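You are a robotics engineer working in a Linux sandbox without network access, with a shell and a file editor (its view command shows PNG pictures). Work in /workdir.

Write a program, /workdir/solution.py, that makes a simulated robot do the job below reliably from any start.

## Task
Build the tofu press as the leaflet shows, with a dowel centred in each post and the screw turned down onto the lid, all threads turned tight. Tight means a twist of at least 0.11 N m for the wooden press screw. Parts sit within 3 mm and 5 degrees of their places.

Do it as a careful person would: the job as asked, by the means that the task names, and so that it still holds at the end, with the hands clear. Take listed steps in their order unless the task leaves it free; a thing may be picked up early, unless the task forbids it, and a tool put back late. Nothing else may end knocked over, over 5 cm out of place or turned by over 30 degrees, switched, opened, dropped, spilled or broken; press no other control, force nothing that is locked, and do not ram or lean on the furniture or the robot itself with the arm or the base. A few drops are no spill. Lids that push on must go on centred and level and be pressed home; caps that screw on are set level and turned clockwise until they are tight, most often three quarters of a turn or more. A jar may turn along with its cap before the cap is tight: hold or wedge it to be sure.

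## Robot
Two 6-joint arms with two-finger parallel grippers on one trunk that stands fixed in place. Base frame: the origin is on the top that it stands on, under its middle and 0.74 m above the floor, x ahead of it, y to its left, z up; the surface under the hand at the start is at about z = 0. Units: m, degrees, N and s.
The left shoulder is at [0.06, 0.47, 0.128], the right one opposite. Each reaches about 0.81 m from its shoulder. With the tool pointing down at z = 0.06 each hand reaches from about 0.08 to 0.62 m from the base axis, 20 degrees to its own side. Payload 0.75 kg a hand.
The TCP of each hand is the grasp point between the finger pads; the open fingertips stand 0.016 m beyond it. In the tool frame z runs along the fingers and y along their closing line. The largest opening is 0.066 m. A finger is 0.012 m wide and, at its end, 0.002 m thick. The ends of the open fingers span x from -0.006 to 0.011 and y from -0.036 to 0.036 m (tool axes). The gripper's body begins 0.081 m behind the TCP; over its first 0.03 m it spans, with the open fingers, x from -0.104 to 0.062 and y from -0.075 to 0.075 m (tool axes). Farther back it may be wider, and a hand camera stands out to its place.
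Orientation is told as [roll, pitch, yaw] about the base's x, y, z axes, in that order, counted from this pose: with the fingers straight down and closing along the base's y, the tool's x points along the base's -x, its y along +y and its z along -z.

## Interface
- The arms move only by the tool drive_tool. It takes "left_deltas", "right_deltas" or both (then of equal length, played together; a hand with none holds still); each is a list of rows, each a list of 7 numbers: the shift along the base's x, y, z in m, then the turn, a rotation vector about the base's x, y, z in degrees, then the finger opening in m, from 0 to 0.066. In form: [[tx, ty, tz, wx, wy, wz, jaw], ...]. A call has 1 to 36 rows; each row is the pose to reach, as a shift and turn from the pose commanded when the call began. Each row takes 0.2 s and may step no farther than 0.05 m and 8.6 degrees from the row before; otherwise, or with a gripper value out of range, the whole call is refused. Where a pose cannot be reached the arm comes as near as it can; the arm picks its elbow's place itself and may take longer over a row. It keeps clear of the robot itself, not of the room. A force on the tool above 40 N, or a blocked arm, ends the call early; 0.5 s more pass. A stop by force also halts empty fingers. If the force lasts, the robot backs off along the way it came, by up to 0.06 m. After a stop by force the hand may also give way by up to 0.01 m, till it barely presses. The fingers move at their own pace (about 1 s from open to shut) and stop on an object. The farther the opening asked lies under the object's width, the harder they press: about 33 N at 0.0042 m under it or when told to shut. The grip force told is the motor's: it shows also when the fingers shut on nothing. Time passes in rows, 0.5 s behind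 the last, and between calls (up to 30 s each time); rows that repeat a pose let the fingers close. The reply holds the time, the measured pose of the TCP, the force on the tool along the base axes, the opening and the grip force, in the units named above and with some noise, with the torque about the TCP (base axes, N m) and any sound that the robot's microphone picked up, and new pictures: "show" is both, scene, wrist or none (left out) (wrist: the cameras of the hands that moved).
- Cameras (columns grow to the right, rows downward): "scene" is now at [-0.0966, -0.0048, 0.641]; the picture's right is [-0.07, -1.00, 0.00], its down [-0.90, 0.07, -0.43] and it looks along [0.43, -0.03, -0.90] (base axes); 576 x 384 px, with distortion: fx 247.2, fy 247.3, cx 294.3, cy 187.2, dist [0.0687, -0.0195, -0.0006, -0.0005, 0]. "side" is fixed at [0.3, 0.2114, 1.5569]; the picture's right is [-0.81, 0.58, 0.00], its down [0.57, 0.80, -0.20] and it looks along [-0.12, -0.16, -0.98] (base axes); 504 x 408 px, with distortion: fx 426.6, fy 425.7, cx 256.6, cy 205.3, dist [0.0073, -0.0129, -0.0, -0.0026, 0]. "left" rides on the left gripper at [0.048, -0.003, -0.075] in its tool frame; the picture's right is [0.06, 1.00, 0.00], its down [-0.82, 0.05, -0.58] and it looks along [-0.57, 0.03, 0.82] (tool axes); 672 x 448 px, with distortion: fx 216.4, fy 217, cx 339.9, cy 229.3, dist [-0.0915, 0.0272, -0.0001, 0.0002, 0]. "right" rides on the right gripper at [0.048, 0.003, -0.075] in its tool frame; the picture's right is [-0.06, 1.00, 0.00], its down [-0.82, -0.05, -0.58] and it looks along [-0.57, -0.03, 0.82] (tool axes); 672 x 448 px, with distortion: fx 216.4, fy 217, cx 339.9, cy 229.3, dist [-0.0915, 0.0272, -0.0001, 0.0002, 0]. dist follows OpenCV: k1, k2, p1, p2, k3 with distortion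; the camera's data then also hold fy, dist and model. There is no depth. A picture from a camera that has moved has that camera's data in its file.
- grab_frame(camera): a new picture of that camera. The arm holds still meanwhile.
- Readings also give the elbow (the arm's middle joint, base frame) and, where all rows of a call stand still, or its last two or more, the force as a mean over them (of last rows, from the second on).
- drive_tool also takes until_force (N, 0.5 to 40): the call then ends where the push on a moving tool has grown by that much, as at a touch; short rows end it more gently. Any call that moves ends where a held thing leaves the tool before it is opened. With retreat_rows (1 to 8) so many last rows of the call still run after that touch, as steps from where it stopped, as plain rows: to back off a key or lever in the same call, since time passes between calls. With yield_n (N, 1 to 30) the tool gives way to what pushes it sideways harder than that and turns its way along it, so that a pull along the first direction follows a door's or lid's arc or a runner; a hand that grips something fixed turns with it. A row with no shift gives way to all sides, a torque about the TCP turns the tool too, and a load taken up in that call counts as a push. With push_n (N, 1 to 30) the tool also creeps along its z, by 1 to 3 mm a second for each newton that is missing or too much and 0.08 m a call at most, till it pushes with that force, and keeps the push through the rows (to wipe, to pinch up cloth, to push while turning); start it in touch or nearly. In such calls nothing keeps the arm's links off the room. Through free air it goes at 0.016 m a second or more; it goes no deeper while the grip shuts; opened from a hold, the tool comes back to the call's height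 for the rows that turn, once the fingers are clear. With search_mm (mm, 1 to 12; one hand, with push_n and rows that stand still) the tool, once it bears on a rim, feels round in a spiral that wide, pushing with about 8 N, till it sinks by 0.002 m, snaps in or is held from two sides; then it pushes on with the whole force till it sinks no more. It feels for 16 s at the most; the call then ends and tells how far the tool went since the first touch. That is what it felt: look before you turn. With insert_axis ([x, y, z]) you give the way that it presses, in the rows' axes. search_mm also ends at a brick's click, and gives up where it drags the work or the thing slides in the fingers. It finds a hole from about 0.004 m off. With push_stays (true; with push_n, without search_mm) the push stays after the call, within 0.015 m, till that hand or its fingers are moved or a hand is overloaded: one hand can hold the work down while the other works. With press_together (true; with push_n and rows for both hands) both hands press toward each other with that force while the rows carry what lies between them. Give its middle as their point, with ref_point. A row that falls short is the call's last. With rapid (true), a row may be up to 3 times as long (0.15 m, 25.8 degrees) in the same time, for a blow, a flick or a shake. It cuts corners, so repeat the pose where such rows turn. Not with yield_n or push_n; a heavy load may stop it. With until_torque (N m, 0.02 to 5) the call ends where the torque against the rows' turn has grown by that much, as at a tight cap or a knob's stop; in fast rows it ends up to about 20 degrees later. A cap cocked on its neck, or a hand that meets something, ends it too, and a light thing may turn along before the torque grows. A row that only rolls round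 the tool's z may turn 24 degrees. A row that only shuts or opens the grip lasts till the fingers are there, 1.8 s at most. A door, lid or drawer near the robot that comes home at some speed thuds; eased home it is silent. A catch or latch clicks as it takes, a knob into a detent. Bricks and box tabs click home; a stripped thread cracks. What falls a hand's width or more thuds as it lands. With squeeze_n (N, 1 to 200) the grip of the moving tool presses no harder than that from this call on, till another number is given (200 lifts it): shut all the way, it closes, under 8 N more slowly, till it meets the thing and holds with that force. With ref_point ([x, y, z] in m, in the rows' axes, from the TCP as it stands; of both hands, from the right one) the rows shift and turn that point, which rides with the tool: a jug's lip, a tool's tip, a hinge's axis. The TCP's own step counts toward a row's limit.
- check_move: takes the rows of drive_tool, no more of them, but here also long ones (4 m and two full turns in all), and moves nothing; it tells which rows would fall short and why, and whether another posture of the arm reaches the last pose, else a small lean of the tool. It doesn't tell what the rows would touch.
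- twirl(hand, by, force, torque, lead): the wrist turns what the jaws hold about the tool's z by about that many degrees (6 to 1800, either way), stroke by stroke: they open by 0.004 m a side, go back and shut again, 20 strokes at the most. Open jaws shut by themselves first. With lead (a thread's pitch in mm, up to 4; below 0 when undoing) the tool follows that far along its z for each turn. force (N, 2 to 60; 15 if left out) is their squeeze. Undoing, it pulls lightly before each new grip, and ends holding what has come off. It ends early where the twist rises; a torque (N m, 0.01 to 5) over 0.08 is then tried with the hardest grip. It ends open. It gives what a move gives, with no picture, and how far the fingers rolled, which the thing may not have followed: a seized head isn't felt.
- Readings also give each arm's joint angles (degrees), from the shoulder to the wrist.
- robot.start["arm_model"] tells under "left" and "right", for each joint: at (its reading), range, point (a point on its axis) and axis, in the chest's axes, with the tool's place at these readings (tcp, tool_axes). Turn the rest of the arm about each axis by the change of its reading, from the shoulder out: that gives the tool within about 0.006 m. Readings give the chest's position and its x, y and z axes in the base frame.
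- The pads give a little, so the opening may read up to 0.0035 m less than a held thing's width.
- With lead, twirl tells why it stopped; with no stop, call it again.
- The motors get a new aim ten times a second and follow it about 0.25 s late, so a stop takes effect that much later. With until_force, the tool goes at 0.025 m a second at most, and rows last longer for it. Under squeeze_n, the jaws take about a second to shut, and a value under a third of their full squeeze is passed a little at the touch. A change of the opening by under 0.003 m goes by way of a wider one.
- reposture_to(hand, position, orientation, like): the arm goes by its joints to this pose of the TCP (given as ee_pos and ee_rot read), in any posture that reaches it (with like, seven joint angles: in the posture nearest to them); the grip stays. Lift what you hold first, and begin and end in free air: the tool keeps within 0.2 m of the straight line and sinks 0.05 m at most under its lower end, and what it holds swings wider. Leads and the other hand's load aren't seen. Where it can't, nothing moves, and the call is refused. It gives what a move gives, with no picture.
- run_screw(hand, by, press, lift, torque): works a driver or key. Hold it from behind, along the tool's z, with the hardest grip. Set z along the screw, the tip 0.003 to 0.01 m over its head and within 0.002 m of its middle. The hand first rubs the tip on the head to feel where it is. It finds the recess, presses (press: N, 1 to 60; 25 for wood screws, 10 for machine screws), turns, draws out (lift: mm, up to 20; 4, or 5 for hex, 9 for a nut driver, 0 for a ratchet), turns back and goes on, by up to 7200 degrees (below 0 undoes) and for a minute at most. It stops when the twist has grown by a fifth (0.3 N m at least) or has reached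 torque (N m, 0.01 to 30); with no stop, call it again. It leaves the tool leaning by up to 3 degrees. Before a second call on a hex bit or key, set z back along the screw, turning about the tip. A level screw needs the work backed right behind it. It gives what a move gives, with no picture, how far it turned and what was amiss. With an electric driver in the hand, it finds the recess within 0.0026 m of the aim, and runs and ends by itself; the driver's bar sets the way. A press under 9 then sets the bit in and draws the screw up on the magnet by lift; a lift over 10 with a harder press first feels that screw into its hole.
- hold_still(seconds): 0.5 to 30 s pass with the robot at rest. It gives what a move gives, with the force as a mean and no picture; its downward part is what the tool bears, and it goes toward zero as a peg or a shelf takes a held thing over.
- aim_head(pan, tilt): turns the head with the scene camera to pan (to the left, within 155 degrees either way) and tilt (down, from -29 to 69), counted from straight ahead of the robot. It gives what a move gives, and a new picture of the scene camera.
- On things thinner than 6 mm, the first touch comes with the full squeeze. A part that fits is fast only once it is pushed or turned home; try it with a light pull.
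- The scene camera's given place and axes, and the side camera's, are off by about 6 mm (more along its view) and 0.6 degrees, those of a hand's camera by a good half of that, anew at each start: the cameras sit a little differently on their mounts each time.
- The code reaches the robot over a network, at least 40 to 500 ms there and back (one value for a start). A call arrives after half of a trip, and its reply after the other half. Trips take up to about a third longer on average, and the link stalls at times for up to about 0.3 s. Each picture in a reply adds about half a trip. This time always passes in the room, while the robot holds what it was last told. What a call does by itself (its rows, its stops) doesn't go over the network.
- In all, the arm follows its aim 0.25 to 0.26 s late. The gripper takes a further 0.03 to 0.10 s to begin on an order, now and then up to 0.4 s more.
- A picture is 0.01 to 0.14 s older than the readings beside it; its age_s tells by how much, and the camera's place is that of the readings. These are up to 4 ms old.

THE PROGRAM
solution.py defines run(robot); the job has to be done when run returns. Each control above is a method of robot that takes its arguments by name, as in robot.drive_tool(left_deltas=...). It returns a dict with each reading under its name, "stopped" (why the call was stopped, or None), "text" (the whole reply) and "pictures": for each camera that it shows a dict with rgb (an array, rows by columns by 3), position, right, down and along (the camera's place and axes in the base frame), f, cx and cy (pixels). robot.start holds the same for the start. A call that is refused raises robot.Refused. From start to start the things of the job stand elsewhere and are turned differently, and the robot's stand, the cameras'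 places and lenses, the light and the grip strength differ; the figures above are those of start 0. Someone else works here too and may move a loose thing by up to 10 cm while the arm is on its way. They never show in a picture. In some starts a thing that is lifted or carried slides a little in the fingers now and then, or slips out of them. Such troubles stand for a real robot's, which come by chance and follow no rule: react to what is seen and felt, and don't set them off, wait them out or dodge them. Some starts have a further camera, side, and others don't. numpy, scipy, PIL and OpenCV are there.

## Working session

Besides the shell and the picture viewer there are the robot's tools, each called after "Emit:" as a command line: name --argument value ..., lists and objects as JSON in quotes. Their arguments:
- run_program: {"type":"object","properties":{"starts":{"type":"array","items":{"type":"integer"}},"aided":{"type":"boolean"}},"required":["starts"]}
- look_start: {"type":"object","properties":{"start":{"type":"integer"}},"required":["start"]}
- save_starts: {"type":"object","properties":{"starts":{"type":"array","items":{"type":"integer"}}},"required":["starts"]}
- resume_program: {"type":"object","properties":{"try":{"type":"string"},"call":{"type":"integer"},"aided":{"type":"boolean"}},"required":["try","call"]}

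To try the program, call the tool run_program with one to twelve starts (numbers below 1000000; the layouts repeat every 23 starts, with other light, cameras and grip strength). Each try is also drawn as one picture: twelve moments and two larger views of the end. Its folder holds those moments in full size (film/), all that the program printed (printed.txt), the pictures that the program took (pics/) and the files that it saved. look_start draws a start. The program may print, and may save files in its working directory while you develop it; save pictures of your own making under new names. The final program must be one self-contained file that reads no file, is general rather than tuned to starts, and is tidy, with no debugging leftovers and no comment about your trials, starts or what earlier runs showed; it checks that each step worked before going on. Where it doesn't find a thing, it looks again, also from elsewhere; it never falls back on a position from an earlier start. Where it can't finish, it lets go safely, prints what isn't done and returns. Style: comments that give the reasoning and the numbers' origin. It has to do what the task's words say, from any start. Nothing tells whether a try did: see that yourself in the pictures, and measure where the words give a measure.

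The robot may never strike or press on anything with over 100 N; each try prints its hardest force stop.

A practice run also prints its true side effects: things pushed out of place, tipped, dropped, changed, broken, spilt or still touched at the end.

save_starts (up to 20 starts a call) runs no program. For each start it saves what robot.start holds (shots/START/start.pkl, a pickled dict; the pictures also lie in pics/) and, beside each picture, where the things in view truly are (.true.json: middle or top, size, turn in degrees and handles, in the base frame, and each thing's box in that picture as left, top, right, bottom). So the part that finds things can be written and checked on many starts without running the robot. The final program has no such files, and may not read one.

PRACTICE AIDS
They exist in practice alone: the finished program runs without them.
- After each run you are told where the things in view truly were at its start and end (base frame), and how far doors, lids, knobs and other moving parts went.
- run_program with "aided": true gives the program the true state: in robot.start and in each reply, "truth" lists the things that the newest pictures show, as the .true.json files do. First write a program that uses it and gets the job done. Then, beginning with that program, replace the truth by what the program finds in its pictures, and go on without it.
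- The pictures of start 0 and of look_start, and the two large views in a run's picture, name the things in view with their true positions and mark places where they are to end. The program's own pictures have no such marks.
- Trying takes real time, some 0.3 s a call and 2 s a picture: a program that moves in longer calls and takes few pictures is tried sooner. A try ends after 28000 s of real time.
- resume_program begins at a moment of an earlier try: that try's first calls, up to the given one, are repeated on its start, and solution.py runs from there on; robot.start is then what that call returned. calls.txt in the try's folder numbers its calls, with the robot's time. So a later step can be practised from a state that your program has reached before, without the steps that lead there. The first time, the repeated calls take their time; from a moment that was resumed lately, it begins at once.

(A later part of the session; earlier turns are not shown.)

```bash
cd /workdir; cat dev/p8_work.py
```

```text
# ---------------------------------------------------------------- looking, taking and letting go

# The left hand's survey: the camera's place, the spot of the table that it looks at, and the heading of the picture's
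# top in degrees. The right hand's is its mirror image. Together they show every spot of the table from several sides.
SURVEY = [((0.30, 0.16, 0.38), (0.30, 0.02), -90), ((0.42, 0.20, 0.36), (0.30, 0.06), -150),
          ((0.30, 0.36, 0.36), (0.30, 0.08), -90), ((0.17, 0.18, 0.36), (0.30, 0.05), 0),
          ((0.20, 0.25, 0.38), (0.15, 0.22), 0), ((0.20, 0.36, 0.38), (0.20, 0.27), -90),
          ((0.27, 0.38, 0.40), (0.32, 0.33), 0), ((0.38, 0.30, 0.38), (0.52, 0.32), 0),
          ((0.44, 0.44, 0.34), (0.44, 0.36), -90), ((0.30, 0.50, 0.38), (0.32, 0.46), -90)]
# Right fits reach a quality of 0.7 to 0.9, wrong ones stay under 0.56.
DOUBTFUL, FOUND, SURE = 0.45, 0.56, 0.72


def gaze(arm, eye, spot, heading):
    """The tool's pose that shows a spot in the upper half of the picture, clear of the fingers."""
    sight, level = unit(np.subtract(spot, eye)), turn(heading * Z) @ X
    across = -unit(level - sight * (level @ sight))
    rot = np.c_[across, np.cross(sight, across), sight] @ turn(8 * DEG * Y)
    return pose(eye - rot @ arm.mount[:3, 3], rot)


def hand_body(arm, T):
    """A gripper as something that hides things from the other hand's camera."""
    own = np.vstack([(FINGER_BALLS + [0, arm.width / 2, 0, 0]) * [1, k, 1, 1] for k in (-1, 1)] + [HAND]) * 1e3
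    return Body(T, block_shape(*([(c - 0.9 * ball[3], c + 0.9 * ball[3]) for c in ball[:3]] for ball in own)))


def about(point, deviations):
    """The covariance of a pose whose deviations are given for a point that lies this far from its origin."""
    lever = np.eye(6)
    lever[:3, 3:] = skew(point)
    return lever @ np.diag(deviations ** 2) @ lever.T


class Worker(Planner):
    """Keeps the planner's picture of the table true, and moves parts."""

    def __init__(self, robot):
        super().__init__(robot)
        self.robot, self.calibrated, self.tried = robot, False, None

    def other(self, arm):
        return self.arms[arm is self.arms[0]]

    def fitted(self):
        return [part for part in self.parts if part.seat is not None]

    def go(self, arm, T):
        arm.swing(self.route(arm, arm.joints_for(T)))

    def park(self, *arms):
        for arm in arms or self.arms:
            arm.jaw = arm.jaw if arm.held else OPEN
            home = pose([0.33, 0.44 * arm.side, 0.32], DOWN)
            if norm(gap(arm.tool, home)[:3]) > 0.02:
                self.go(arm, home)

    def survey(self):
        """Pictures of the whole table, and from them the place of everything."""
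        views = []
        self.park()
        for arm in self.arms:
            for eye, spot, heading in SURVEY:
                mirror = np.array([1, arm.side, 1])
                jitter = self.chance.uniform(-0.02, 0.02, 3) * self.calibrated
                try:
                    self.go(arm, gaze(arm, eye * mirror + jitter, (*spot, 0.03) * mirror, heading * arm.side * DEG))
                    views.append(arm.look())
                except Trouble as trouble:
                    print("a picture is left out:", trouble)
            self.park(arm)
        if not self.calibrated:
            for arm in self.arms:
                own = [view for view in views if view.arm is arm]
                find_mount(arm, own[1::3])
                arm.white = table_colour(own)
            for view in views:
                view.place()
        # The parts that sit in the base go with it, as boxes that hide some of its edges.
        press = Body(self.base.T, copy.copy(self.base.shape))
        for part in self.fitted():
            press.shape.centres = np.vstack([press.shape.centres, apply(part.seat, part.shape.centres)])
            press.shape.halves = np.vstack([press.shape.halves, part.shape.halves @ np.abs(part.seat[:3, :3]).T + 0.002])
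        good = calibrate(self.arms, views, press)
        log("survey", [sum(view.arm is arm for view in good) for arm in self.arms], press.T is not None and press.T[:3, 3] * 1e3)  #DBG
        if len(good) < 2 or not self.calibrated and any(sum(view.arm is arm for view in good) < 2 for arm in self.arms):
            raise Trouble("the base isn't seen well enough")
        flipped = self.base.T is not None and self.base.T[:3, 0] @ press.T[:3, 0] < 0
        self.base.T, self.calibrated = press.T @ pose(rot=math.pi * Z * flipped), True
        self.find_all(views)

    def find_all(self, views):
        boards = [T @ pose(rot=math.pi * Z * (T[1, 0] > 0)) for T in find_boards(views)]
        self.boards = [Body(T, rack_board_shape() if T[1, 3] > 0 else cradle_board_shape()) for T in boards]
        self.leaflet = find_leaflet(views) or self.leaflet
        self.fixtures[1:] = self.boards + [self.leaflet] * bool(self.leaflet)
        for part in self.fitted():
            part.T = self.base.T @ part.seat
        known, hidden = [self.base] + [self.leaflet] * bool(self.leaflet), {}
        for part in sorted(self.parts, key=lambda part: part.seat is None):
            if part.T is not None:
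                others = [body for body in [self.base] + self.parts if body.T is not None and body is not part]
                sighting = Sighting(best_views(views, part.T[:3, 3], 6), part.shape, part.T, others, spread(3, 2), (4, 2))
                log("again", part.name, round(sighting.quality, 2), mm(gap(sighting.T, part.T)))  #DBG
                if part.seat is None:
                    part.T = sighting.T if sighting.quality > FOUND + 0.05 else None
                elif sighting.quality < 0.35:
                    hidden[part], part.T, part.seat = part.seat, None, None
                if part.T is not None:
                    known.append(part)
        missing = [part for part in self.parts if part.T is None]
        if missing:
            hull = Hull(views, (0, -0.64, 0.002), (0.72, 0.64, 0.2), known + self.fixtures[:1], self.leaflet)
            # Big parts first: what is left of the wood then shows the small ones.
            for part in sorted(missing, key=lambda part: -part.shape.size.max() - (part.name == "lid") / 15):
                sighting = best_sighting(views, part.shape, hull.guesses(part.shape, 3), known)
                log("found", part.name, sighting and (round(sighting.quality, 2), sighting.T[:3, 3] * 1e3, sighting.T[2, :3]))  #DBG
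                if sighting and sighting.quality > FOUND:
                    part.T = sighting.T
                    known.append(part)
                    hull.clear(part)
                elif part in hidden:
                    # A fitted part that is nowhere else is still in the press, behind the others.
                    part.T, part.seat = self.base.T @ hidden[part], hidden[part]
        for part in self.loose():
            part.level()

    def search(self, views, shown, ties, others, starts, settled=()):
        """Fits the first tie's part or camera from its believed pose, and from others round about if that doesn't do.

        What else is tied starts out moved along with it, but for what is settled. Returns the best fit's quality.
        """
        tie, moving, ties = ties[0], [tie.body for tie in ties], [*ties, *settled]
        bodies = [tie.body for tie in ties]
        believed, best = [body.T for body in bodies], (-1, None)
        frame = np.kron(np.eye(2), np.eye(3) if tie.parent is None else tie.parent.T[:3, :3])
        twists = self.chance.multivariate_normal(np.zeros(6), np.linalg.inv(tie.weight), starts) @ frame.T
        for k, twist in enumerate(twists):
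            move = nudged(believed[0], twist * np.clip((k - 1) / 4, 0, 1.5)) @ inv(believed[0])
            for body, T in zip(bodies, believed):
                body.T = move @ T if body in moving else T
            fit = Fit(views, shown, ties, others, (12, 6, 3, 2) if k else (5, 3, 2))
            # What moves together agrees in any place, and so says nothing about the place.
            fit.edges = [edges for edges in fit.edges if (edges.view in moving) != (edges.body in moving)]
            # A fit far from the belief has to be clearly better than a near one.
            miss = tie.miss()[0]
            merit = fit.quality() - 0.03 * math.sqrt(miss @ tie.weight @ miss)
            best = max(best, (merit, [body.T for body in bodies]), key=lambda pair: pair[0])
            if best[0] > SURE - 0.012 * k:
                break
        for body, T in zip(bodies, best[1] if best[0] > DOUBTFUL else believed):
            body.T = T
        self.starts = k  #DBG
        return best[0]

    def spot(self, arm, part):
        """Finds a loose part in a new picture, relative to the hand that is about to take it."""
        view, before = arm.look(), part.T
        tie = Tie(part, None, part.T, spread((5, 5, 2), (1.5, 1.5, 4)))
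        others = self.solids(part, *self.fixtures)
        quality = self.search([view], [part], [tie], others, 24) * colour_share([view], part, others)
        log("spot", part.name, round(quality, 2), mm(gap(part.T, before))); show("spot", [view], [part])  #DBG
        if quality < DOUBTFUL:
            part.T = None
            raise Trouble(f"the {part.name} isn't where it was")
        part.level()

    def grip_tie(self, arm, view):
        """The pads set a held part's place along the closing line; across it the part may slide and swivel."""
        part, nominal, to_camera = arm.held, inv(arm.grasp.T), inv(arm.mount)
        slide = gap(part.grip @ pose(apply(arm.grasp.T, TIPS)), nominal @ pose(apply(arm.grasp.T, TIPS)))
        believed = pose(TIPS + slide[:3] * (1, 0, 1), slide[4] * Y) @ pose(-TIPS) @ nominal
        axes = np.kron(np.eye(2), to_camera[:3, :3])
        doubt = about(TIPS - believed[:3, 3], spread((3, 0.5, 3), (1, 3, 0.8)))
        return Tie(part, view, to_camera @ believed, axes @ doubt @ axes.T)

    def check_hold(self, arm):
        part = arm.held
        # The pads give, and splay towards the hand, so that the opening may read well under the part's width.
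        if not max(arm.grasp.width - 0.009, 0.004) < arm.width < arm.grasp.width + 0.003:
            log("width", arm.width)  #DBG
            part.T = arm.held = None
            raise Trouble(f"the {part.name} isn't in the hand")
        part.T = arm.tool @ part.grip

    def see_grip(self, arm):
        """Finds how the part lies in the hand."""
        view, part = arm.look(), arm.held
        self.check_hold(arm)
        quality = self.search([view], [part], [self.grip_tie(arm, view)], [], 16)
        log("grip", part.name, round(quality, 2), mm(gap(inv(arm.tool) @ part.T, part.grip)), arm.width); show("grip", [view], [part])  #DBG
        part.grip = inv(arm.tool) @ part.T

    def measure(self, arm, *watchers, unsure=()):
        """Fits the press, and the part in the hand if any, to new pictures; the poses are relative to this arm's hand.

        A watcher is placed by the press, a held part by its own hand's camera, and that hand by all that shows
        it against the press. Then all is fitted together. Unsure parts only hide things. Returns the pictures.
        """
        base, parts, held = self.base, [part for part in self.fitted() if part not in unsure], [arm.held] * bool(arm.held)
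        press, views = [base] + parts, [arm.look()]
        base.T = pose([*base.T[:2, 3], 0.02], yaw_of(base.T) * Z)
        for part in self.fitted():
            part.T = base.T @ part.seat

        def camera_tie(view):
            return Tie(view, None, view.T, about(base.T[:3, 3] - view.T[:3, 3], spread((5, 5, 2.5), (0.8, 0.8, 1.5))))

        if held:
            self.check_hold(arm)
        for watcher in watchers:
            view = watcher.look()
            view.T, view.screens = nudged(view.T, watcher.bias), [hand_body(arm, arm.tool)]
            quality = self.search([view], press, [camera_tie(view)], [*held, *unsure], 30)
            log("  fit watcher", round(quality, 2), self.starts, mm(gap(view.T, watcher.tool @ watcher.mount)))  #DBG
            if quality > FOUND:
                views.append(view)
            else: show("lost", [view], press)  #DBG
        own = views[0]
        grips = [self.grip_tie(arm, own) for _ in held]
        if held:
            quality = self.search([own], held, grips, press, 16)
            log("  fit held", round(quality, 2), self.starts, mm(gap(inv(arm.tool) @ arm.held.T, arm.held.grip)))  #DBG
        placed = [Tie(view, None, view.T, spread(4, 1)) for view in views[1:]]
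        quality = self.search(views, press + held, [camera_tie(own)] + grips, unsure, 30, placed)
        log("  fit own", round(quality, 2), self.starts, mm(gap(own.T, arm.tool @ arm.mount)))  #DBG
        if quality < DOUBTFUL:
            show("lost", views, press + held)  #DBG
            raise Trouble("the press isn't where it was")
        back = arm.tool @ arm.mount @ inv(own.T)
        for body in [*press, *held, *unsure, *views]:
            body.T = back @ body.T
        level = pose([*base.T[:2, 3], 0.02], yaw_of(base.T) * Z)
        ties = [Tie(base, None, level, spread((3, 3, 2), (0.6, 0.6, 1)))] + [Tie(view, None, view.T, spread(4, 1)) for view in views[1:]]
        ties += [Tie(part, base, part.seat, spread((1, 1, 0.7), 0.7)) for part in parts]
        fit = Fit(views, press + held, ties + grips, unsure, (4, 2))
        log("  fit", *[f"{b.name[:5]} {fit.quality(b):.2f}/" + "+".join(str(int(fit.support(b, v)[1])) for v in views) for b in press + held]); show("fit", views, press + held)  #DBG
        if fit.quality() < FOUND:
            raise Trouble("the pictures of the press don't agree")
        for view in views[1:]:
            view.arm.bias = gap(level @ inv(base.T) @ view.T, view.arm.tool @ view.arm.mount)
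        for part in parts:
            part.seat = inv(base.T) @ part.T
        for part in held:
            part.grip = inv(arm.tool) @ part.T
        return views

    def inspect(self, part, arm, *watchers):
        """Finds how a part that has just been let go sits in the press."""
        views = self.measure(arm, *watchers, unsure=[part])
        part.T, others = self.base.T @ part.seat, self.solids(part, *self.fixtures)
        quality = self.search(views, [part], [Tie(part, None, part.T, spread(2, 2))], others, 16)
        quality *= colour_share(views, part, others)
        part.level()
        part.seat = inv(self.base.T) @ part.T
        log("SEAT", part.name, round(quality, 2), mm(gap(inv(part.place) @ part.seat, np.eye(4))), truth(self, part)); show("seat", views, [part] + others)  #DBG
        if quality < DOUBTFUL:
            raise Trouble(f"the {part.name} isn't where it was let go")

    def watch(self, arm, part, grip, poses):
        """Puts the other hand where its camera best shows a part against the press, at the last of the poses through
        which this hand will take it. Returns the watchers: that hand or none."""
        watcher, T, press = self.other(arm), poses[-1], [self.base] + [each for each in self.fitted() if each is not part]
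        tools = []
        for bearing, rise, reach, roll, drop in itertools.product(range(0, 360, 20), (15, 30, 50), (0.17, 0.23),
                                                                  (0, -60, 60, -120, 120), (0, 0.5)):
            eye = T[:3, 3] + reach * turn(bearing * DEG * Z) @ turn(-rise * DEG * Y) @ X
            tools.append(gaze(watcher, eye, T[:3, 3] * (1, 1, 1 - drop), (bearing + 180 + roll) * DEG))
        q, now = watcher.joints_for(np.array(tools)), arm.q
        q = q[leeway(q) > 4 * DEG]
        working = [each @ inv(grip) @ pose(-back * Z) for each in poses for back in (0, arm.grasp.back)]
        for arm.q in [now, *arm.joints_for(np.array(working))]:
            q = q[self.clearance(watcher, q, OPEN) > 0.025] if len(q) else q
        arm.q = now
        moving = [Body(each, part.shape) for each in poses]
        q = q[distance(*balls(watcher, q, OPEN), moving) > 0.025] if len(q) else q

        def knowledge(view, tool):
            """What a camera would tell of the press and of the part."""
            view.T, bodies = tool @ view.arm.mount, press + moving[-1:]
            each = [Edges(view, body, bodies, 0).information(T[:3, 3]) for body in bodies]
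            return sum(each[:-1]) + np.diag(1 / spread(30, 10) ** 2), each[-1] + np.diag(1 / spread(30, 10) ** 2)

        def joined(a, b):
            return np.linalg.inv(np.linalg.inv(a) + np.linalg.inv(b))

        own, view = joined(*knowledge(copy.copy(arm.view), T @ inv(grip))), copy.copy(watcher.view)
        view.screens = [hand_body(arm, T @ inv(grip))]
        q = self.chance.permutation(q)[:90]
        # The doubt that a view leaves is how far, squared and on average, the part's points could be off.
        levers = np.array([np.c_[np.eye(3), -skew(point)] for point in part.shape.skin @ T[:3, :3].T])
        moment = np.einsum("nik,nil->kl", levers, levers) / len(levers)
        doubts = [np.trace(np.linalg.solve(0.3 * own + joined(*knowledge(view, watcher.tool_at(each))), moment)) for each in q]
        for k in np.argsort(doubts)[:4]:
            try:
                watcher.jaw, watcher.bias = OPEN, np.zeros(6)
                watcher.swing(self.route(watcher, q[k]))
                log("watch", len(q), round(doubts[k] ** 0.5 * 1e3, 2), q[k] / DEG)  #DBG
                return [watcher]
            except Trouble:
                pass
        return []

    def take_hold(self, part, arm, grasp, see):
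        """Goes to a part, finds it again from near by with `see`, and shuts the fingers on it."""
        arm.jaw, self.tried = grasp.opening, grasp
        self.go(arm, part.T @ grasp.T @ pose(-grasp.back * Z))
        for _ in range(3):
            see()
            if norm((inv(part.T @ grasp.T) @ arm.tool)[:2, 3]) < 0.005:
                break
            arm.line(part.T @ grasp.T @ pose(-grasp.back * Z))
        arm.line(part.T @ grasp.T @ pose(-0.022 * Z))
        see()
        arm.line(part.T @ grasp.T, 0.006)
        log("at grasp", part.name, mm(gap(inv(part.T @ grasp.T) @ arm.tool, np.eye(4))))  #DBG
        self.shut_on(part, arm, grasp)

    def shut_on(self, part, arm, grasp):
        arm.grasp = grasp
        arm.grip(0)
        arm.held, part.grip = part, inv(grasp.T)
        self.check_hold(arm)

    def pick(self, part, arm, grasp):
        part.has_sat, part.place = False, None
        self.take_hold(part, arm, grasp, lambda: self.spot(arm, part))
        arm.line(shifted(arm.tool, self.lift_for(part, part.T)), 0.008)
        self.see_grip(arm)

    def carry(self, arm, T):
        self.go(arm, T @ inv(arm.held.grip))
        self.check_hold(arm)

    def steer(self, arm, T, pace=0.006, pressing=False):
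        arm.line(T @ inv(arm.held.grip), pace, pressing)

    def let_go(self, arm, leave=True):
        part = arm.held
        arm.relax()
        arm.grip(arm.grasp.opening)
        part.T, arm.held = arm.tool @ part.grip, None
        if leave:
            arm.line(arm.tool @ pose(-arm.grasp.back * Z), 0.008)

    def set_down(self, arm, T):
        part = arm.held
        self.carry(arm, shifted(T, 0.03 * Z))
        self.see_grip(arm)
        self.steer(arm, shifted(T, -0.003 * Z))
        self.let_go(arm)
        part.T = T
        self.spot(arm, part)

    def put_away(self, arm):
        """Sets the held part down on a free spot near by, upright if it can be."""
        part = arm.held
        for stance in (np.eye(3), part.stance()):
            spots = list(itertools.islice(self.free_spots(part, stance), 200))
            ratings = [self.rate_resting(arm, [arm.grasp], part, T)[0] - 2 * norm(gap(T, part.T)[:3]) for T in spots]
            if max(ratings, default=-np.inf) > -np.inf:
                return self.set_down(arm, spots[int(np.argmax(ratings))])
        raise Trouble(f"there is no room to set the {part.name} down")

    def lower(self, arm):
        """Lowers the held part straight onto whatever is under it, and lets go."""
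        drops = np.arange(0, 0.4, 0.002)
        q = arm.joints_for(np.array([shifted(arm.tool, -drop * Z) for drop in drops]))
        free = (self.clearance(arm, q, arm.jaw, load=True) > 0) & (leeway(q) > 0)
        try:
            arm.line(shifted(arm.tool, -drops[free.argmin()] * Z), 0.006)
        finally:
            self.let_go(arm)

    def withdraw(self, arm):
        """Takes an empty hand out from between the things, the way its fingers point or else straight up."""
        if arm.jaw == 0:
            arm.grip(arm.grasp.opening)
        # Nothing on the table is as high as 0.24 m.
        for back, way in itertools.product((BACK_OFF, BACK_OFF / 2), (-arm.tool[:3, 2], Z)) if arm.tool[2, 3] < 0.27 else ():
            T = shifted(arm.tool, back * way)
            path = arm.path_to(T)
            now, then = self.clearance(arm, np.array([arm.q, path[-1]]), arm.jaw)
            if leeway(path).min() > -4 * DEG and then >= min(now, 0.02):
                return arm.line(T, 0.008)

    def drag(self, arm, grasp, poses):
        """Slides the base along poses, with the held side just eased off the table."""
        base = self.base
        self.take_hold(base, arm, grasp, lambda: self.measure(arm))
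        start, tool = poses[0], arm.tool
        # What the last look changed is spread over the way, so that it still ends at its goal.
        error = gap(tool, start @ grasp.T)
        path = [shifted(nudged(T @ grasp.T, error * (1, 1, 0, 0, 0, 0) * (1 - k / len(poses)) + error * (0, 0, 1, 0, 0, 0)), 0.0005 * Z)
                for k, T in enumerate(poses)]
        try:
            # The base's drag holds the soft arm about 10 mm back, so the way is drawn out by the step before its end.
            arm.follow(arm.joints_for(np.array(path + [nudged(path[-1], 0.8 * gap(path[-1], path[-2]))])))
        finally:
            base.T, arm.held = arm.tool @ base.grip, None
            arm.relax()
            arm.grip(grasp.opening)
            arm.line(arm.tool @ pose(-BACK_OFF * Z), 0.008)
        self.measure(arm)
```

```bash
cd /workdir; cat dev/p9_job.py
```

```text
# ---------------------------------------------------------------- building the press

class Step:
    """One kind of part in the leaflet's order. Lengths are given in mm and kept in m.

    `places` are its poses in the base's frame, and `anchors` its points that meet the parts before it. It touches
    those when it still has `mouth` to go, and is brought in from `lead_in`. Along its own axes, `sway` is how far it is
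    moved to and fro to find the opening, and `limits` how far from its place it may seem before it is fitted anew:
    3 mm where the press itself holds it closer than the cameras can tell, else a camera's error less.
    The first push ends `short` of its place.
    """

    def __init__(self, name, places, anchors, mouth, lead_in, sway, limits, short=0):
        self.name, self.mouth, self.lead_in, self.short = name, mouth * 1e-3, lead_in * 1e-3, short * 1e-3
        # A round part may be turned about its own axis, so only that axis has to point the right way.
        self.axes = {"dowel": [1], "screw": [2]}.get(name, [0, 1, 2])
        self.anchors, self.sway, self.limits = (np.array(values) * 1e-3 for values in (anchors, sway, limits))
        self.places = [pose(np.array(place[:3]) * 1e-3, place[3] * DEG * Z) for place in places]

    def misfit(self, place, seat):
        """How far a part is from its place; 1 is at the limit."""
        off = inv(place) @ seat
        return max(*np.abs(off[:3, 3]) / self.limits, *(norm((off - np.eye(4))[:3, k]) / (4 * DEG) for k in self.axes))


STEPS = [Step("long side", [(0, -45.05, 45, 0), (0, 45.05, 45, 0)], [(-70, 0, -32), (70, 0, -32)],
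              mouth=5, lead_in=30, sway=(0, 2.5, 0), limits=(3, 3, 2)),
         Step("short side", [(-60, 0, 47.5, 90), (60, 0, 47.5, 90)], [(-45, 0, 20), (45, 0, 20)],
              mouth=27.3, lead_in=60, sway=(0, 2.5, 0), limits=(3, 3, 2)),
         Step("lid", [(0, 0, 57.5, 0)], [(-60, 0, 10), (60, 0, 10), (0, -45, 10), (0, 45, 10)],
              mouth=55, lead_in=80, sway=(2.5, 2, 0), limits=(1.8, 1.8, 2)),
         Step("post", [(-111.8, 0, 68.2, 0), (111.8, 0, 68.2, 0)], [(0, -20, -55), (0, 20, -55)],
              mouth=31.2, lead_in=45, sway=(0, 0, 2.5), limits=(1.8, 3, 3)),
         Step("beam", [(0, 0, 115.2, 0)], [(-112, 0, 30), (112, 0, 30)],
              mouth=50, lead_in=72, sway=(3.5, 0, 0), limits=(3, 3, 2.2)),
         # Held by its end, a dowel goes in only so far before the fingers meet the post.
         Step("dowel", [(-112, 0, 127.7, 0), (112, 0, 127.7, 0)], [(0, -10, 0), (0, 10, 0)],
              mouth=47, lead_in=62, sway=(2.5, 0, 0), limits=(3.5, 1.5, 3.5), short=20),
         Step("screw", [(0, 0, 134, 0)], [(0, 0, -10)],
              mouth=35.2, lead_in=46, sway=(2, 0, 0), limits=(3, 3, 3), short=31.2)]
STEP = {step.name: step for step in STEPS}
# The screw sinks 8 mm a turn (measured). It is turned till the twist has grown by well over the 0.11 N m asked for.
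PITCH, TIGHT = 0.008, 0.18


def zone_around(T, margin):
    """The room that the press needs, with its posts on their way in, and a margin in mm."""
    return Body(T, block_shape(((-170 - margin, 170 + margin), (-95 - margin, 95 + margin), (-20, 200))))


class Builder(Worker):
    """Fits the parts, one after the other."""

    def __init__(self, robot):
        super().__init__(robot)
        self.tight, self.idle_twists = False, []

    def way_in(self, step, place):
        """The direction in the room in which a part goes home."""
        if step.name == "post":
            return -np.sign(place[0, 3]) * self.base.T[:3, 0]
        return (self.base.T @ place)[:3, 1] if step.name == "dowel" else -self.base.T[:3, 2]

    def goal(self, step, place, back=0.0):
        """The pose in the room of a part that has `back` to go, suited to the parts that it meets as they really sit.

        Those have play, so the nearer it is to home, the more it draws them to where they belong.
        """
        T, mates = self.base.T @ place, [self.base] + [part for part in self.fitted() if part.name != step.name]
        points, moves = apply(T, step.anchors), []
        for point in points:
            mate = min(mates, key=lambda body: depth_in(body.shape, apply(inv(body.T), point)).min())
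            moves.append(apply(mate.T @ inv(self.base.T @ mate.place), point) - point)
        spokes = points - points.mean(0)
        twist = np.cross(spokes, moves)[:, 2].sum() / ((spokes[:, :2] ** 2).sum() + 1e-5)
        share = 1 if step.name in ("dowel", "screw") else np.clip(1.2 * back / step.mouth, 0, 1)
        return shifted(nudged(T, np.r_[np.mean(moves, 0), 0, 0, twist] * share), -self.way_in(step, place) * back)

    def free_places(self, step):
        """The places of a step that no part has yet, each in every way round that a part can sit there."""
        taken = [part.place for part in self.fitted() if part.name == step.name]
        return [place @ pose(rot=by * DEG * Z) for place in step.places for by in range(0, 360, 60 if step.name == "screw" else 180)
                if all(norm(gap(other, place)[:3]) > 0.01 for other in taken)]

    def paths(self, step):
        """For each free place: the place and the poses on the way into it."""
        end = step.short * (step.name != "screw")
        return [(place, [shifted(self.goal(step, place, step.lead_in), 0.004 * Z), self.goal(step, place, end)])
                for place in self.free_places(step)]

    def sway(self, arm, point, twists):
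        """Moves a held point to and fro with the waist and the wrist; shoulder and elbow would stick and jump."""
        tools = arm.tool_at(arm.aim + np.vstack([np.zeros(6), 1e-5 * np.eye(6)]))
        frames = tools @ pose(apply(inv(arm.tool), point))
        slope = np.array([gap(T, frames[0]) for T in frames[1:]]).T / 1e-5
        weight = np.diag(1 / spread(0.1, (0.8, 0.8, 0.1)) ** 2)
        stiff = np.diag(1 / (np.array([5, 0.01, 0.01, 5, 5, 5]) * DEG) ** 2)
        steps = np.linalg.solve(slope.T @ weight @ slope + stiff, slope.T @ weight @ np.transpose(twists)).T
        arm.follow(arm.aim + steps, pressing=True)

    def insert(self, arm, step, place, eyes, short):
        """Brings the held part to its mouth by sight and presses it in by stages, swaying it where it sticks."""
        part = arm.held

        def left():
            """How far the end of the part that is farthest from home still has to go."""
            self.measure(arm, *eyes)
            rest = (apply(self.goal(step, place), step.anchors) - apply(part.T, step.anchors)) @ self.way_in(step, place)
            log("  off", mm(gap(inv(self.goal(step, place, rest.max())) @ part.T, np.eye(4))), round(rest.max() * 1e3, 1), truth(self, part), arm.width)  #DBG
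            return rest.max()

        def press_to(back):
            self.steer(arm, self.goal(step, place, back), 0.003)
            for size in (0, 1, 1.6):
                if size:
                    log("   sway", size)  #DBG
                    sizes = np.sin(np.arange(1, 25) * math.pi / 4) * np.linspace(0.4, 1, 24) * size
                    self.sway(arm, part.T[:3, 3], sizes[:, None] * np.r_[part.T[:3, :3] @ step.sway, 0, 0, 0])
                if left() < max(back + 0.003, short + 0.0025):
                    return True
            return False

        rest = left()
        for attempt in range(4):
            if attempt or rest > step.mouth - 0.004:
                self.steer(arm, self.goal(step, place, step.mouth + 0.007))
                rest = left()
                arm.home_in(self.goal(step, place, step.mouth + 0.004) @ inv(part.grip))
            stops = [back for back in step.mouth - np.array([0.006, 0.016, 0.034]) if short + 0.003 < back < rest - 0.003]
            if all(press_to(back) for back in stops + [short - 0.0015 * (step.name != "dowel")]):
                break
        else:
            raise Trouble(f"the {part.name} doesn't find its way in")
        for _ in range(3):
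            if not short and step.misfit(self.goal(step, place), part.T) > 0.6:
                arm.home_in(self.goal(step, place) @ inv(part.grip))
                left()

    def stroke(self, arm, rest):
        """Turns the held screw as far as the wrist goes. Returns whether it has got tight.

        It goes fast till 3 mm above the lid, and from there in short steps with a look at the twist after each.
        """
        end = HIGHEST[5] - 4 * DEG
        arm.wind(np.clip((rest - 0.003) / PITCH * 2 * math.pi, 0, end - arm.aim[5]), 7 * DEG, PITCH, until_torque=0.3)
        log("   fast", round(rest * 1e3, 1), round(arm.q[5] / DEG), round(arm.twist, 3), round(arm.tool[2, 3] * 1e3, 1), arm.width)  #DBG
        if rest > 0.004:
            self.idle_twists += [self.twist(arm)]
        idle, rise = np.median(self.idle_twists or [0.06]), 0
        while arm.aim[5] < end - 6 * DEG:
            try:
                arm.wind((2 if rise > TIGHT / 3 else 6) * DEG, 2 * DEG, PITCH, until_torque=TIGHT)
            except Trouble:
                self.check_hold(arm)
            rise = arm.twist - idle
            log("   slow", round(arm.command[5] / DEG, 1), round(arm.q[5] / DEG, 1), round(rise, 3), round(arm.tool[2, 3] * 1e3, 1), screw_truth(arm))  #DBG
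            if rise > TIGHT and self.twist(arm) - idle > TIGHT:
                overdo(self, arm, idle)  #DBG
                return True
        return False

    def twist(self, arm):
        """The mean of some readings, as a single one is off by about 0.03 N m."""
        twists = [arm.twist]
        for _ in range(3):
            arm.read(self.robot.hold_still(seconds=0.5))
            twists.append(arm.twist)
        log("   twists", np.round(twists, 3).tolist())  #DBG
        return np.mean(twists)

    def tighten(self, arm, step, place, eyes):
        """Turns the screw down stroke by stroke, and sees after each how far it has sunk."""
        part = arm.held
        for _ in range(10):
            rest = (part.T - self.goal(step, place))[2, 3]
            if rest > step.mouth - 0.005:
                # Until its thread has taken, the screw needs a light push: the arm gives about 1 N for each mm.
                self.steer(arm, self.goal(step, place, rest - 0.003) @ pose(rot=yaw_of(inv(self.base.T @ place) @ part.T) * Z))
            tight = self.stroke(arm, rest)
            self.check_hold(arm)
            if tight:
                if (part.T - self.goal(step, place))[2, 3] > 0.005:
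                    raise Trouble("the screw is stuck before it reaches the lid")
                self.tight = True
                return
            self.release(arm, leave=False)
            upright, ways = pose(part.T[:3, 3], yaw_of(part.T) * Z), [way for way in part.grasps if way.firm]
            grasp = ways[arm.wound_back([upright @ way.T for way in ways])]
            arm.swing([np.r_[arm.q[:5], arm.joints_for(upright @ grasp.T)[5]]])
            self.inspect(part, arm, *eyes)
            arm.home_in(shifted(upright, part.T[:3, 3] - upright[:3, 3]) @ grasp.T)
            self.shut_on(part, arm, grasp)
            part.seat = None
        raise Trouble("the screw doesn't get tight")

    def release(self, arm, leave=True):
        """Lets go of a part that sits in the press."""
        part = arm.held
        part.has_sat, part.seat = True, inv(self.base.T) @ arm.tool @ part.grip
        self.let_go(arm, leave)

    def fit(self, step, place, arm):
        """Fits the held part into its place, lets go, and looks at how it sits."""
        part = arm.held
        part.place, short = place, 0 if part.has_sat else step.short
        poses = [part.T, self.goal(step, place, short), self.goal(step, place, step.mouth)]
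        if step.name == "screw":
            poses = [self.goal(step, place) @ pose(rot=by * DEG * Z) for by in range(0, 360, 30)] + poses
        eyes = self.watch(arm, part, part.grip, poses)
        if not (step.name == "screw" and part.has_sat):
            self.insert(arm, step, place, eyes, short)
        if step.name == "screw":
            part.has_sat = True
            self.tighten(arm, step, place, eyes)
        self.release(arm)
        self.inspect(part, arm, *eyes)
        self.park(self.other(arm), arm)

    def refit(self, step, part):
        """Takes hold of a part where it sits in the press, and fits it anew."""
        ways, home = [way for way in part.grasps if way.firm], self.goal(step, part.place)
        if step.name == "screw":
            home = shifted(part.T, (home - part.T)[:3, 3])
        ratings = [self.rate(arm, ways, [home, part.T], part) + self.rate(arm, ways, [home], part) - [way.cost for way in ways]
                   for arm in self.arms]
        hand, way = np.unravel_index(np.argmax(ratings), np.shape(ratings))
        part.refits += 1
        log("REFIT", part.name, hand, np.max(ratings), ways[way].T[:3, 3] * 1e3)  #DBG
        if np.max(ratings) > -np.inf:
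            arm = self.arms[hand]
            self.take_hold(part, arm, ways[way], lambda: self.inspect(part, arm))
            part.seat = None
            self.fit(step, part.place, arm)

    def move_aside(self, part, paths):
        plan = self.stopover(part, paths)
        if plan is None:
            raise Trouble(f"the {part.name} can't be taken where it lies")
        _, part, arm, grasp, path = plan
        log("ASIDE", part.name, arm.name, part.T[:3, 3] * 1e3, part.T[2, :3], path[-1][:3, 3] * 1e3, path[-1][2, :3])  #DBG
        self.pick(part, arm, grasp)
        self.set_down(arm, path[-1])
        self.park()

    def inside(self, zone):
        """The loose parts that reach into a zone."""
        return [part for part in self.loose() if part.T is not None and distance(carried(part.shape, part.T[None]), 0.0, [zone])[0] < 0]

    def bring_base(self):
        """One move towards having the base at the site, with nothing near it. Returns whether it is there."""
        site = self.choose_site()
        self.kept_free = [zone_around(site, 20)]
        crowding, off = self.inside(self.kept_free[0]), gap(site, self.base.T)
        there = norm(off[:2]) < 0.014 and abs(math.sin(off[5])) < 0.08
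        if not there:
            ways = list(itertools.islice(self.base_ways(site), 8))
            if not ways:
                raise Trouble("the base has no way to where both arms reach it")
            parts = [part for part in self.loose() if part.T is not None]
            poses = min(ways, key=lambda poses: len(self.in_the_way(poses, parts, 0.012)))
            crowding = self.in_the_way(poses, parts, 0.012) + crowding
            self.kept_free += [Body(T, self.base.shape) for T in poses[::3]]
        if crowding:
            actual, self.base.T = self.base.T, site
            paths = [path for _, path in self.paths(STEP[crowding[0].name])]
            self.base.T = actual
            self.move_aside(crowding[0], paths)
        elif not there:
            plan = self.drag_plan(poses)
            if plan is None:
                raise Trouble("no hand can take the base")
            self.drag(*plan)
            log("DRAGGED", plan[0].name, mm(gap(self.base.T, plan[2][-1])))  #DBG
            self.park()
        return there and not crowding

    def advance(self, step):
        """One move towards having a part of this kind in its place."""
        self.kept_free, crowding = [zone_around(self.base.T, 20)], self.inside(zone_around(self.base.T, 0))
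        parts = crowding[:1] or [part for part in self.kinds[step.name] if part.seat is None and part.T is not None]
        if not parts:
            raise Trouble(f"a {step.name} isn't found")
        ways = self.paths(STEP[parts[0].name])
        plan = parts[0].name == step.name and self.direct(parts, [path for _, path in ways])
        if not plan:
            return self.move_aside(parts[0], [path for _, path in ways])
        _, part, arm, grasp, path = plan
        place = next(place for place, each in ways if each is path)
        if step.name == "screw":
            place, path = ways[arm.wound_back([each[0] @ grasp.T for _, each in ways])]
        log("PLAN", part.name, arm.name, round(plan[0], 2), "cost", grasp.cost, place[:3, 3] * 1e3)  #DBG
        self.pick(part, arm, grasp)
        self.carry(arm, path[0])
        mark(self, "carried", step, place, arm)  #DBG
        self.fit(step, place, arm)

    def misfit(self, part):
        step = STEP[part.name]
        return step.misfit(inv(self.base.T) @ self.goal(step, part.place), part.seat)

    def adopt(self):
        """Counts a loose part that is found on its way into a place as sitting there, to be pushed home."""
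        for part in self.loose():
            step = STEP[part.name]
            for place in self.free_places(step) if part.T is not None else ():
                rest = (self.goal(step, place) - part.T)[:3, 3] @ self.way_in(step, place)
                off = gap(self.goal(step, place, rest), part.T)
                tilt = max(norm((self.base.T @ place - part.T)[:3, k]) for k in step.axes)
                if -0.003 < rest < step.mouth - 0.001 and norm(off[:3]) < 0.005 and tilt < 10 * DEG:
                    part.place, part.seat, part.has_sat = place, inv(self.base.T) @ part.T, True
                    log("ADOPT", part.name, rest)  #DBG
                    break

    def move(self):
        """Does the next thing that the leaflet calls for."""
        if not self.fitted() and not self.bring_base():
            return
        for rank, step in enumerate(STEPS):
            parts = self.kinds[step.name]
            # A part with later ones around it is seen less well, and is taken again only if it is clearly off.
            limit = 1.6 if any(STEP[part.name] in STEPS[rank + 1:] for part in self.fitted()) else 1
            for part in parts:
                if part.seat is not None and part.refits < 4 and (step.name == "screw" or self.misfit(part) > limit):
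                    return self.refit(step, part)
            if any(part.seat is None for part in parts):
                return self.advance(step)
        raise Trouble("the screw can't be turned")

    def empty(self, arm):
        """Gets rid of a held part: one that sits in the press stays there, another is drawn out and set down."""
        part = arm.held
        self.check_hold(arm)
        if part.has_sat:
            return self.release(arm)
        if part.place is not None:
            self.steer(arm, self.goal(STEP[part.name], part.place, STEP[part.name].lead_in))
        self.put_away(arm)

    def recover(self):
        """Brings both hands, empty, to their resting places, whatever goes wrong on the way."""
        def attempt(action, *arguments):
            try:
                action(*arguments)
            except (Trouble, self.robot.Refused) as trouble:
                print("while clearing up:", trouble)

        for arm in sorted(self.arms, key=lambda arm: arm.held is not None):
            for action in (self.empty, self.lower):
                if arm.held:
                    attempt(action, arm)
            attempt(self.withdraw, arm)
            attempt(self.park, arm)
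            arm.resync()

    def build(self):
        """Builds the press. After any trouble it clears up, looks at everything again and goes on from what it sees."""
        troubles, moves = 0, 0
        for arm in self.arms:
            arm.resync()
        while not self.tight and troubles < 12 and moves < 70:
            try:
                self.survey()
                self.adopt()
                while not self.tight and moves < 70:
                    moves += 1
                    mark(self, "move")  #DBG
                    self.move()
            except (Trouble, self.robot.Refused) as trouble:
                troubles += 1
                print("trouble:", trouble)
                mark(self, "trouble")  #DBG
                if self.tried:
                    # The grasp may have been to blame, so next time another one is liked a little better.
                    self.tried.cost += 0.25
                self.recover()
        self.report()

    def report(self):
        undone = [f"a {part.name} isn't in its place" for part in self.parts if part.seat is None or self.misfit(part) > 1.7]
        undone += ["the screw isn't tight"] * (not self.tight)
        print("Not done: " + "; ".join(undone) if undone else "The press is built and its screw is tight.")


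def run(robot):
    Builder(robot).build()
```

```bash
cd /workdir; cat dev/dbg.py; cat tmp/mock.py; cat tmp/lg.sh tmp/ov.py tmp/ed.py tmp/st.py
```

```text
import pickle, time, os, traceback
np.set_printoptions(precision=2, suppress=True, linewidth=220)
class Proxy:
    def __init__(s, robot, n=0): s.__dict__.update(r=robot, n=n, t=0, start=robot.start, Refused=robot.Refused, last=None, seen={})
    def __getattr__(s, name):
        def call(**kw):
            s.n += 1; o = getattr(s.r, name)(**kw); s.t = o.get('time_s', s.t); s.last = o
            if o.get('truth'): s.seen = {**{k: t for k, t in s.seen.items() if k[0] not in [x['name'] for x in o['truth']]}, **{(t['name'], i): t for i, t in enumerate(o['truth'])}}
            with open('replies.pkl', 'ab') as f: pickle.dump((s.n, name, {k: v for k, v in kw.items() if 'deltas' not in k}, {**o, 'pictures': {c: {**p, 'rgb': int(p['rgb'][::7, ::7, :3].sum())} for c, p in o.get('pictures', {}).items()}}), f)
            if o.get('stopped') or o.get('sound') or o.get('sounds'): log('   !', name, o.get('stopped'), o.get('sound'), o.get('sounds'))
            return o
        return call
PX = None; SHOWN = [0]
def log(*a):
    s = f'{PX.n} {PX.t:.0f}s ' + ' '.join(str(x) for x in a)
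    with open('log.txt', 'a') as f: f.write(s + '\n')
def mm(t): return '[' + ' '.join(f'{x:.1f}' for x in t[:3] * 1e3) + ' | ' + ' '.join(f'{x:.1f}' for x in t[3:] / DEG) + ']'
def truth(job, part):
    things = PX.seen.values() if hasattr(PX, 'seen') else []
    b = [t for t in things if 'base' in t['name']]; own = [t for t in things if part.name.split()[-1] == t['name'].split()[-1] and part.name.split()[0] in t['name']]
    if not b or not own: return ''
    B = pose(b[0]['centre'], b[0]['yaw'] * DEG * Z); B = B @ pose(rot=Z * math.pi * (B[:3, 0] @ job.base.T[:3, 0] < 0)); rel = (inv(job.base.T) @ part.T)[:3, 3]
    return 'err ' + str(np.round(min((rel - apply(inv(B), t['centre']) for t in own), key=norm) * 1e3, 1))
def show(tag, views, bodies):
    ims = []
    for v in views:
        im = v.rgb[..., ::-1]; im = cv2.convertScaleAbs(im, alpha=230 / np.percentile(im, 99)); im = cv2.resize(im, None, fx=1.5, fy=1.5, interpolation=cv2.INTER_CUBIC)
        for b in bodies:
            e = Edges(v, b, bodies, 2)
            if not len(e.index): continue
            for p, k in zip(e.pixels, e.match(0.9)[1] / e.share): cv2.circle(im, tuple(int(x) for x in ((p + 0.5) * 1.5 - 0.5) * 16), 14, (0, 255, 0) if k > 0.4 else (255, 0, 255), -1, cv2.LINE_AA, 4)
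        ims.append(im)
    os.makedirs('ov', exist_ok=True); cv2.imwrite(f'ov/{PX.n:04d}_{tag}.jpg', np.hstack(ims), [1, 85])
_follow = Arm.follow
def follow(self, path, pressing=False, **stops):
    r = dict(n=PX.n, h=self.name, q0=self.q, c0=self.command, path=path[-3:], first=path[0], held=self.held and self.held.name, pressing=pressing); _follow(self, path, pressing, **stops); r.update(q=self.q, c=self.command)
    with open('follow.pkl', 'ab') as f: pickle.dump(r, f)
Arm.follow = follow
class Pk(pickle.Pickler):
    def persistent_id(s, o):
        if o is PX: return 'robot'
        if isinstance(o, type) and o.__name__ in globals() and globals()[o.__name__] is o and o.__module__ == Pk.__module__: return 'c:' + o.__name__
        if isinstance(o, Step): return 's:' + o.name
        if isinstance(o, HandView): return 'none'
        for p in s.job.parts + [s.job.base]:
            if o is p.shape or o is p.grasps: return 'none'
class Un(pickle.Unpickler):
    def persistent_load(s, k): return None if k == 'none' else PX if k == 'robot' else globals()[k[2:]] if k[0] == 'c' else next(x for x in STEPS if x.name == k[2:])
def dump(job, file, *what):
    os.makedirs('st', exist_ok=True)
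    with open(file, 'wb') as f: k = Pk(f); k.job = job; k.dump((job, *what))
def restore(file):
    job, tag, args = Un(open(file, 'rb')).load(); base, fresh = make_parts(); fresh['base'] = [base]; job.fixtures[0].shape = room_shape()
    for p in job.parts + [job.base]: p.shape, p.grasps, p.refits = fresh[p.name][0].shape, fresh[p.name][0].grasps, getattr(p, 'refits', 0)
    for a in job.arms:
        w, a.width = a.width, a.width if a.held else OPEN; a.view = HandView(a, pickle.load(open('/workdir/shots/0/start.pkl', 'rb'))['pictures'][a.name]); a.width = w
    return job, tag, args
def mark(job, tag, *args):
    log('MARK', tag); dump(job, f'st/{PX.n}.pkl', tag, args)
def traced(name):
    f = getattr(Worker, name)
    def g(self, *a, **k):
        if PX.r is not None: dump(self, f'st/{"i" if name == "inspect" else "m"}{PX.n}.pkl', name, a)
        return f(self, *a, **k)
    setattr(Worker, name, g)
for _n in ('measure', 'spot', 'see_grip', 'inspect'): traced(_n)
_print = print
def print(*a): log('PRINT', *a); _print(PX.n, *a)
def screw_truth(arm):
    if not PX.start.get('truth'): return ''
    if arm.twist > 0.11: arm.look()
    else: return ''
    return [(t['centre'], t['yaw']) for t in PX.last['truth'] if t['name'] in ('wooden press screw', 'tofu press base', 'press beam')]
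OVERDO = ()
def overdo(job, arm, idle):
    if PX.start['left_ee_pos'][0] not in OVERDO: return
    for k in range(30):
        arm.wind(2 * DEG, 2 * DEG, PITCH); log('   over', round(arm.command[5] / DEG, 1), round(arm.q[5] / DEG, 1), round(arm.twist - idle, 3), screw_truth(arm))
        if arm.aim[5] > 166 * DEG: break
AFTER = lambda job: None
def run(robot):
    global PX
    PX = Proxy(robot); t0 = time.process_time()
    try:
        if RESUME and robot.start['time_s'] > 1:
            PX.n = int(os.path.basename(RESUME)[:-4]); job, tag, args = restore(RESUME)
            if tag == 'carried': job.fit(*args)
        else: job = Builder(PX)
        job.build(); AFTER(job)
    except Exception:
        print(traceback.format_exc()[-900:])
    log('END cpu', round(time.process_time() - t0))
    _print(*open('log.txt').read().splitlines()[-1:], sep='\n')
"""mock.py layout[:seed] ...  ideal robot, vision stubbed; seed>0 injects drops"""
exec(open('/workdir/tmp/x1.py').read().split("if __name__")[0].replace('Planner(Fake(startof(s)))','Builder(Mock(startof(s)))'))
import traceback, builtins
V=int(os.environ.get('V',0)); OUT=[]
def log(*a):
    if V>1 or V and str(a[0])[0].isupper(): builtins.print(*a)
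    if a[0] in('PLAN','ASIDE','REFIT'): OUT.append({'PLAN':'','ASIDE':'via-','REFIT':'re-'}[a[0]]+a[1][:2]+str(a[2])[0].upper()+(f'{a[3]:.1f}' if a[0]=='PLAN' else ''))
    if a[0]=='DRAGGED': OUT.append('drag')
def print(*a):
    OUT.append('<'+' '.join(map(str,a))+'>')
    if V: builtins.print(*a)
def mark(*a): pass
show=overdo=mark
def mm(t): return ''
truth=screw_truth=lambda *a:''
class Mock:
    class Refused(Exception): pass
    def __init__(s,start): s.start=start; s.t=0; s.q={}; s.cmd={}; s.w={'left':OPEN,'right':OPEN}; s.lost={}; s.drop=0; s.hits=set()
    def reply(s,stopped=None):
        o={'stopped':stopped,'text':''}
        for a in s.J.arms:
            T=forward(a.shoulder,s.q[a.name])[0]; o[a.name+'_ee_pos']=T[:3,3]; o[a.name+'_ee_rot']=Rotation.from_matrix(T[:3,:3]@DOWN).as_euler('xyz',degrees=True); o[a.name+'_gripper_width']=s.w[a.name]
            tw=0.05
            if a.held and a.held.name=='screw': tw+=max(0,0.154-(a.tool_at(s.q[a.name])@a.held.grip)[2,3])*300*(norm((a.held.T-s.J.base.T)[:2,3])<0.02)
            o[a.name+'_wrist_torque']=-tw*T[:3,2]
        return o
    def reposture_to(s,hand,position,orientation):
        a=s.J.arms[hand=='right']; s.cmd[hand]=forward(a.shoulder,s.q[hand])[0]; return s.reply()
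    def hold_still(s,seconds): s.t+=seconds; return s.reply()
    def drive_tool(s,until_torque=None,**k):
        (h,rows),=k.items(); h=h[:-7]; a=s.J.arms[h=='right']; rows=np.array(rows); T0=last=s.cmd[h]; qs=[]; assert 1<=len(rows)<=36 and 0<=rows[0,6]<=0.066
        for r in rows:
            T=nudged(T0,r[:6]*[1,1,1,DEG,DEG,DEG]); g=gap(T,last); assert norm(g[:3])<=0.05 and norm(g[3:])<=8.6*DEG,g; last=T
            c=inverse(a.shoulder,T); c=c+a.DROOP*moments(c); b=0.85*(a.LAG+[0,0.045*DEG,0,0,0,0]*np.abs(moments(c))); s.q[h]=np.clip(s.q[h],c-b,c+b); qs.append(s.q[h])
        s.cmd[h]=T; s.t+=0.2*len(rows)+0.8
        s.w[h]=rows[-1,6] or (a.grasp.width-0.001 if a.held or s.w[h]>0.001 else 0)
        near=[p for p in s.J.parts+[s.J.base] if s.J.tried in p.grasps and p.T is not None and norm((p.T-a.tool)[:3,3])<0.2]
        c=s.J.clearance(a,np.array(qs),s.w[h],near).min()
        if c<-0.001: s.hits.add(f'{h[0]}:{OUT[-1] if OUT else ""}:{c*1e3:.0f}')
        p=a.held
        if p and p is not s.J.base and not p.has_sat and p.place is None and s.rng.random()<s.drop:
            T=a.tool_at(s.q[h])@p.grip; tips=[t for t in p.shape.stances if p.name=='screw' or round(norm(t)/DEG)%90==0]; R=turn(tips[s.rng.integers(len(tips))])
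            if p.name=='screw' and 1<norm(turn_of(R))<2: R=turn(80*DEG*X)
            keep,s.J.kept_free=s.J.kept_free,[]; s.lost[p]=min(itertools.islice(s.J.free_spots(p,R),150),key=lambda S:norm((S-T)[:2,3])); s.J.kept_free=keep
            s.w[h]=0; OUT.append(f'DROP-{p.name[:2]}{np.round(R[2]).astype(int).tolist()}'); s.cmd[h]=forward(a.shoulder,s.q[h])[0]; return s.reply('left the tool')
        return s.reply()
def survey(self):
    self.park(); self.robot.t+=100; self.calibrated=True
    for p,T in self.robot.lost.items(): p.T=T; p.level()
    self.robot.lost={}
def measure(self,arm,*w,unsure=()):
    if arm.held: self.check_hold(arm)
    for p in self.fitted(): p.T=self.base.T@p.seat
Worker.survey=survey; Worker.measure=measure; Worker.spot=lambda s,a,p:None; Worker.see_grip=lambda s,a:s.check_hold(a)
def inspect(self,part,arm,*w): self.measure(arm); part.level(); part.seat=inv(self.base.T)@part.T
Worker.inspect=inspect
if not os.environ.get('WATCH'): Worker.watch=lambda *a:[]
import signal
def _to(*a): raise RuntimeError("TIMEOUT")
signal.signal(signal.SIGALRM,_to)
def mockrun(s,seed=0):
    signal.alarm(int(os.environ.get("TO",90)))
    global J
    OUT.clear(); t=time.time(); J=world(s); R=J.robot; R.J=J; R.rng=np.random.default_rng([s,seed]); R.drop=0.05*(seed>0); J.chance=np.random.default_rng(seed)
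    for a in J.arms: R.q[a.name]=a.q; a.view=HandView(a,R.start['pictures'][a.name])
    try: J.build()
    except Exception: OUT.append("TIMEOUT" if "TIMEOUT" in traceback.format_exc() else traceback.format_exc()[-700:])
    builtins.print(f'{s}:{seed}',' '.join(OUT).replace('<The press is built and its screw is tight.>','OK').replace('<trouble: the left hand stopped: left the tool>','').replace('<trouble: the right hand stopped: left the tool>','')[:int(os.environ.get('W',420))],sorted(R.hits),f'{R.t:.0f}s cpu {time.time()-t:.0f}',flush=True)
if __name__=='__main__':
    for x in sys.argv[1:]: mockrun(*map(int,x.split(':')))
#!/bin/bash
# lg.sh run [from call] : log without fit lines
sed 's/np.float64//g' /workdir/runs/$1/log.txt | awk -v n=${2:-0} '($1+0>=n)||($1!~/^[0-9]+$/)' | grep -v -E "${3:-  fit }" | cut -c1-${4:-150}
import sys,glob; sys.path.insert(0,'/workdir/tmp')
from mont import *
fs=[glob.glob(f'/workdir/runs/{sys.argv[1]}/ov/{int(n):04d}_*')[0] for n in sys.argv[3:]]
sc=float(sys.argv[2]); ims=[cv2.resize(cv2.imread(f),None,fx=sc,fy=sc,interpolation=cv2.INTER_AREA) for f in fs]
cv2.imwrite('/workdir/tmp/a.png',pack(ims,int(2020*sc)))
def sub(f,a,b,n=1):
    f='/workdir/dev/'+[x for x in __import__('os').listdir('/workdir/dev') if x.startswith(f) and x.endswith('.py')][0]
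    s=open(f).read(); assert s.count(a)>=1,(f,a); open(f,'w').write(s.replace(a,b) if n==0 else s.replace(a,b,n))
import sys; sys.path.insert(0,'/workdir/tmp')
from mont import *
from sv import *
exec(compile(open('/workdir/solution.py').read(),'solution.py','exec'))
def log(*a): print(*a)
_show=show
def loadall(f):
    out=[]
    with open(f,'rb') as h:
        while True:
            try: out.append(pickle.load(h))
            except EOFError: return out
_P={}
def picsof(run):
    if run not in _P:
        c=f'/workdir/runs/{run}/sums.pkl'
        if not os.path.exists(c): pickle.dump({int(cv2.imread(f)[::7,::7].sum()):f for f in glob.glob(f'/workdir/runs/{run}/pics/*.png')},open(c,'wb'))
        _P[run]=pickle.load(open(c,'rb')),{r[0]:r for r in loadall(f'/workdir/runs/{run}/replies.pkl')}
    return _P[run]
class Replay:
    r=None;t=0
    def __init__(s,run,n): s.run,s.n=run,n
    def grab_frame(s,camera):
        s.n+=1; S,R=picsof(s.run); o=dict(R[s.n][3]); o['pictures']={c:{**p,'rgb':cv2.imread(S[p['rgb']])[...,::-1]} for c,p in o['pictures'].items()}; return o
def state(run,n,m=''):
    global PX
    PX=Replay(run,n); return restore(f'/workdir/runs/{run}/st/{m}{n}.pkl')
def replay(run,n):
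    J,name,a=state(run,n,'m'); os.chdir('/workdir/tmp'); return J,a,getattr(J,name)(*a)
```

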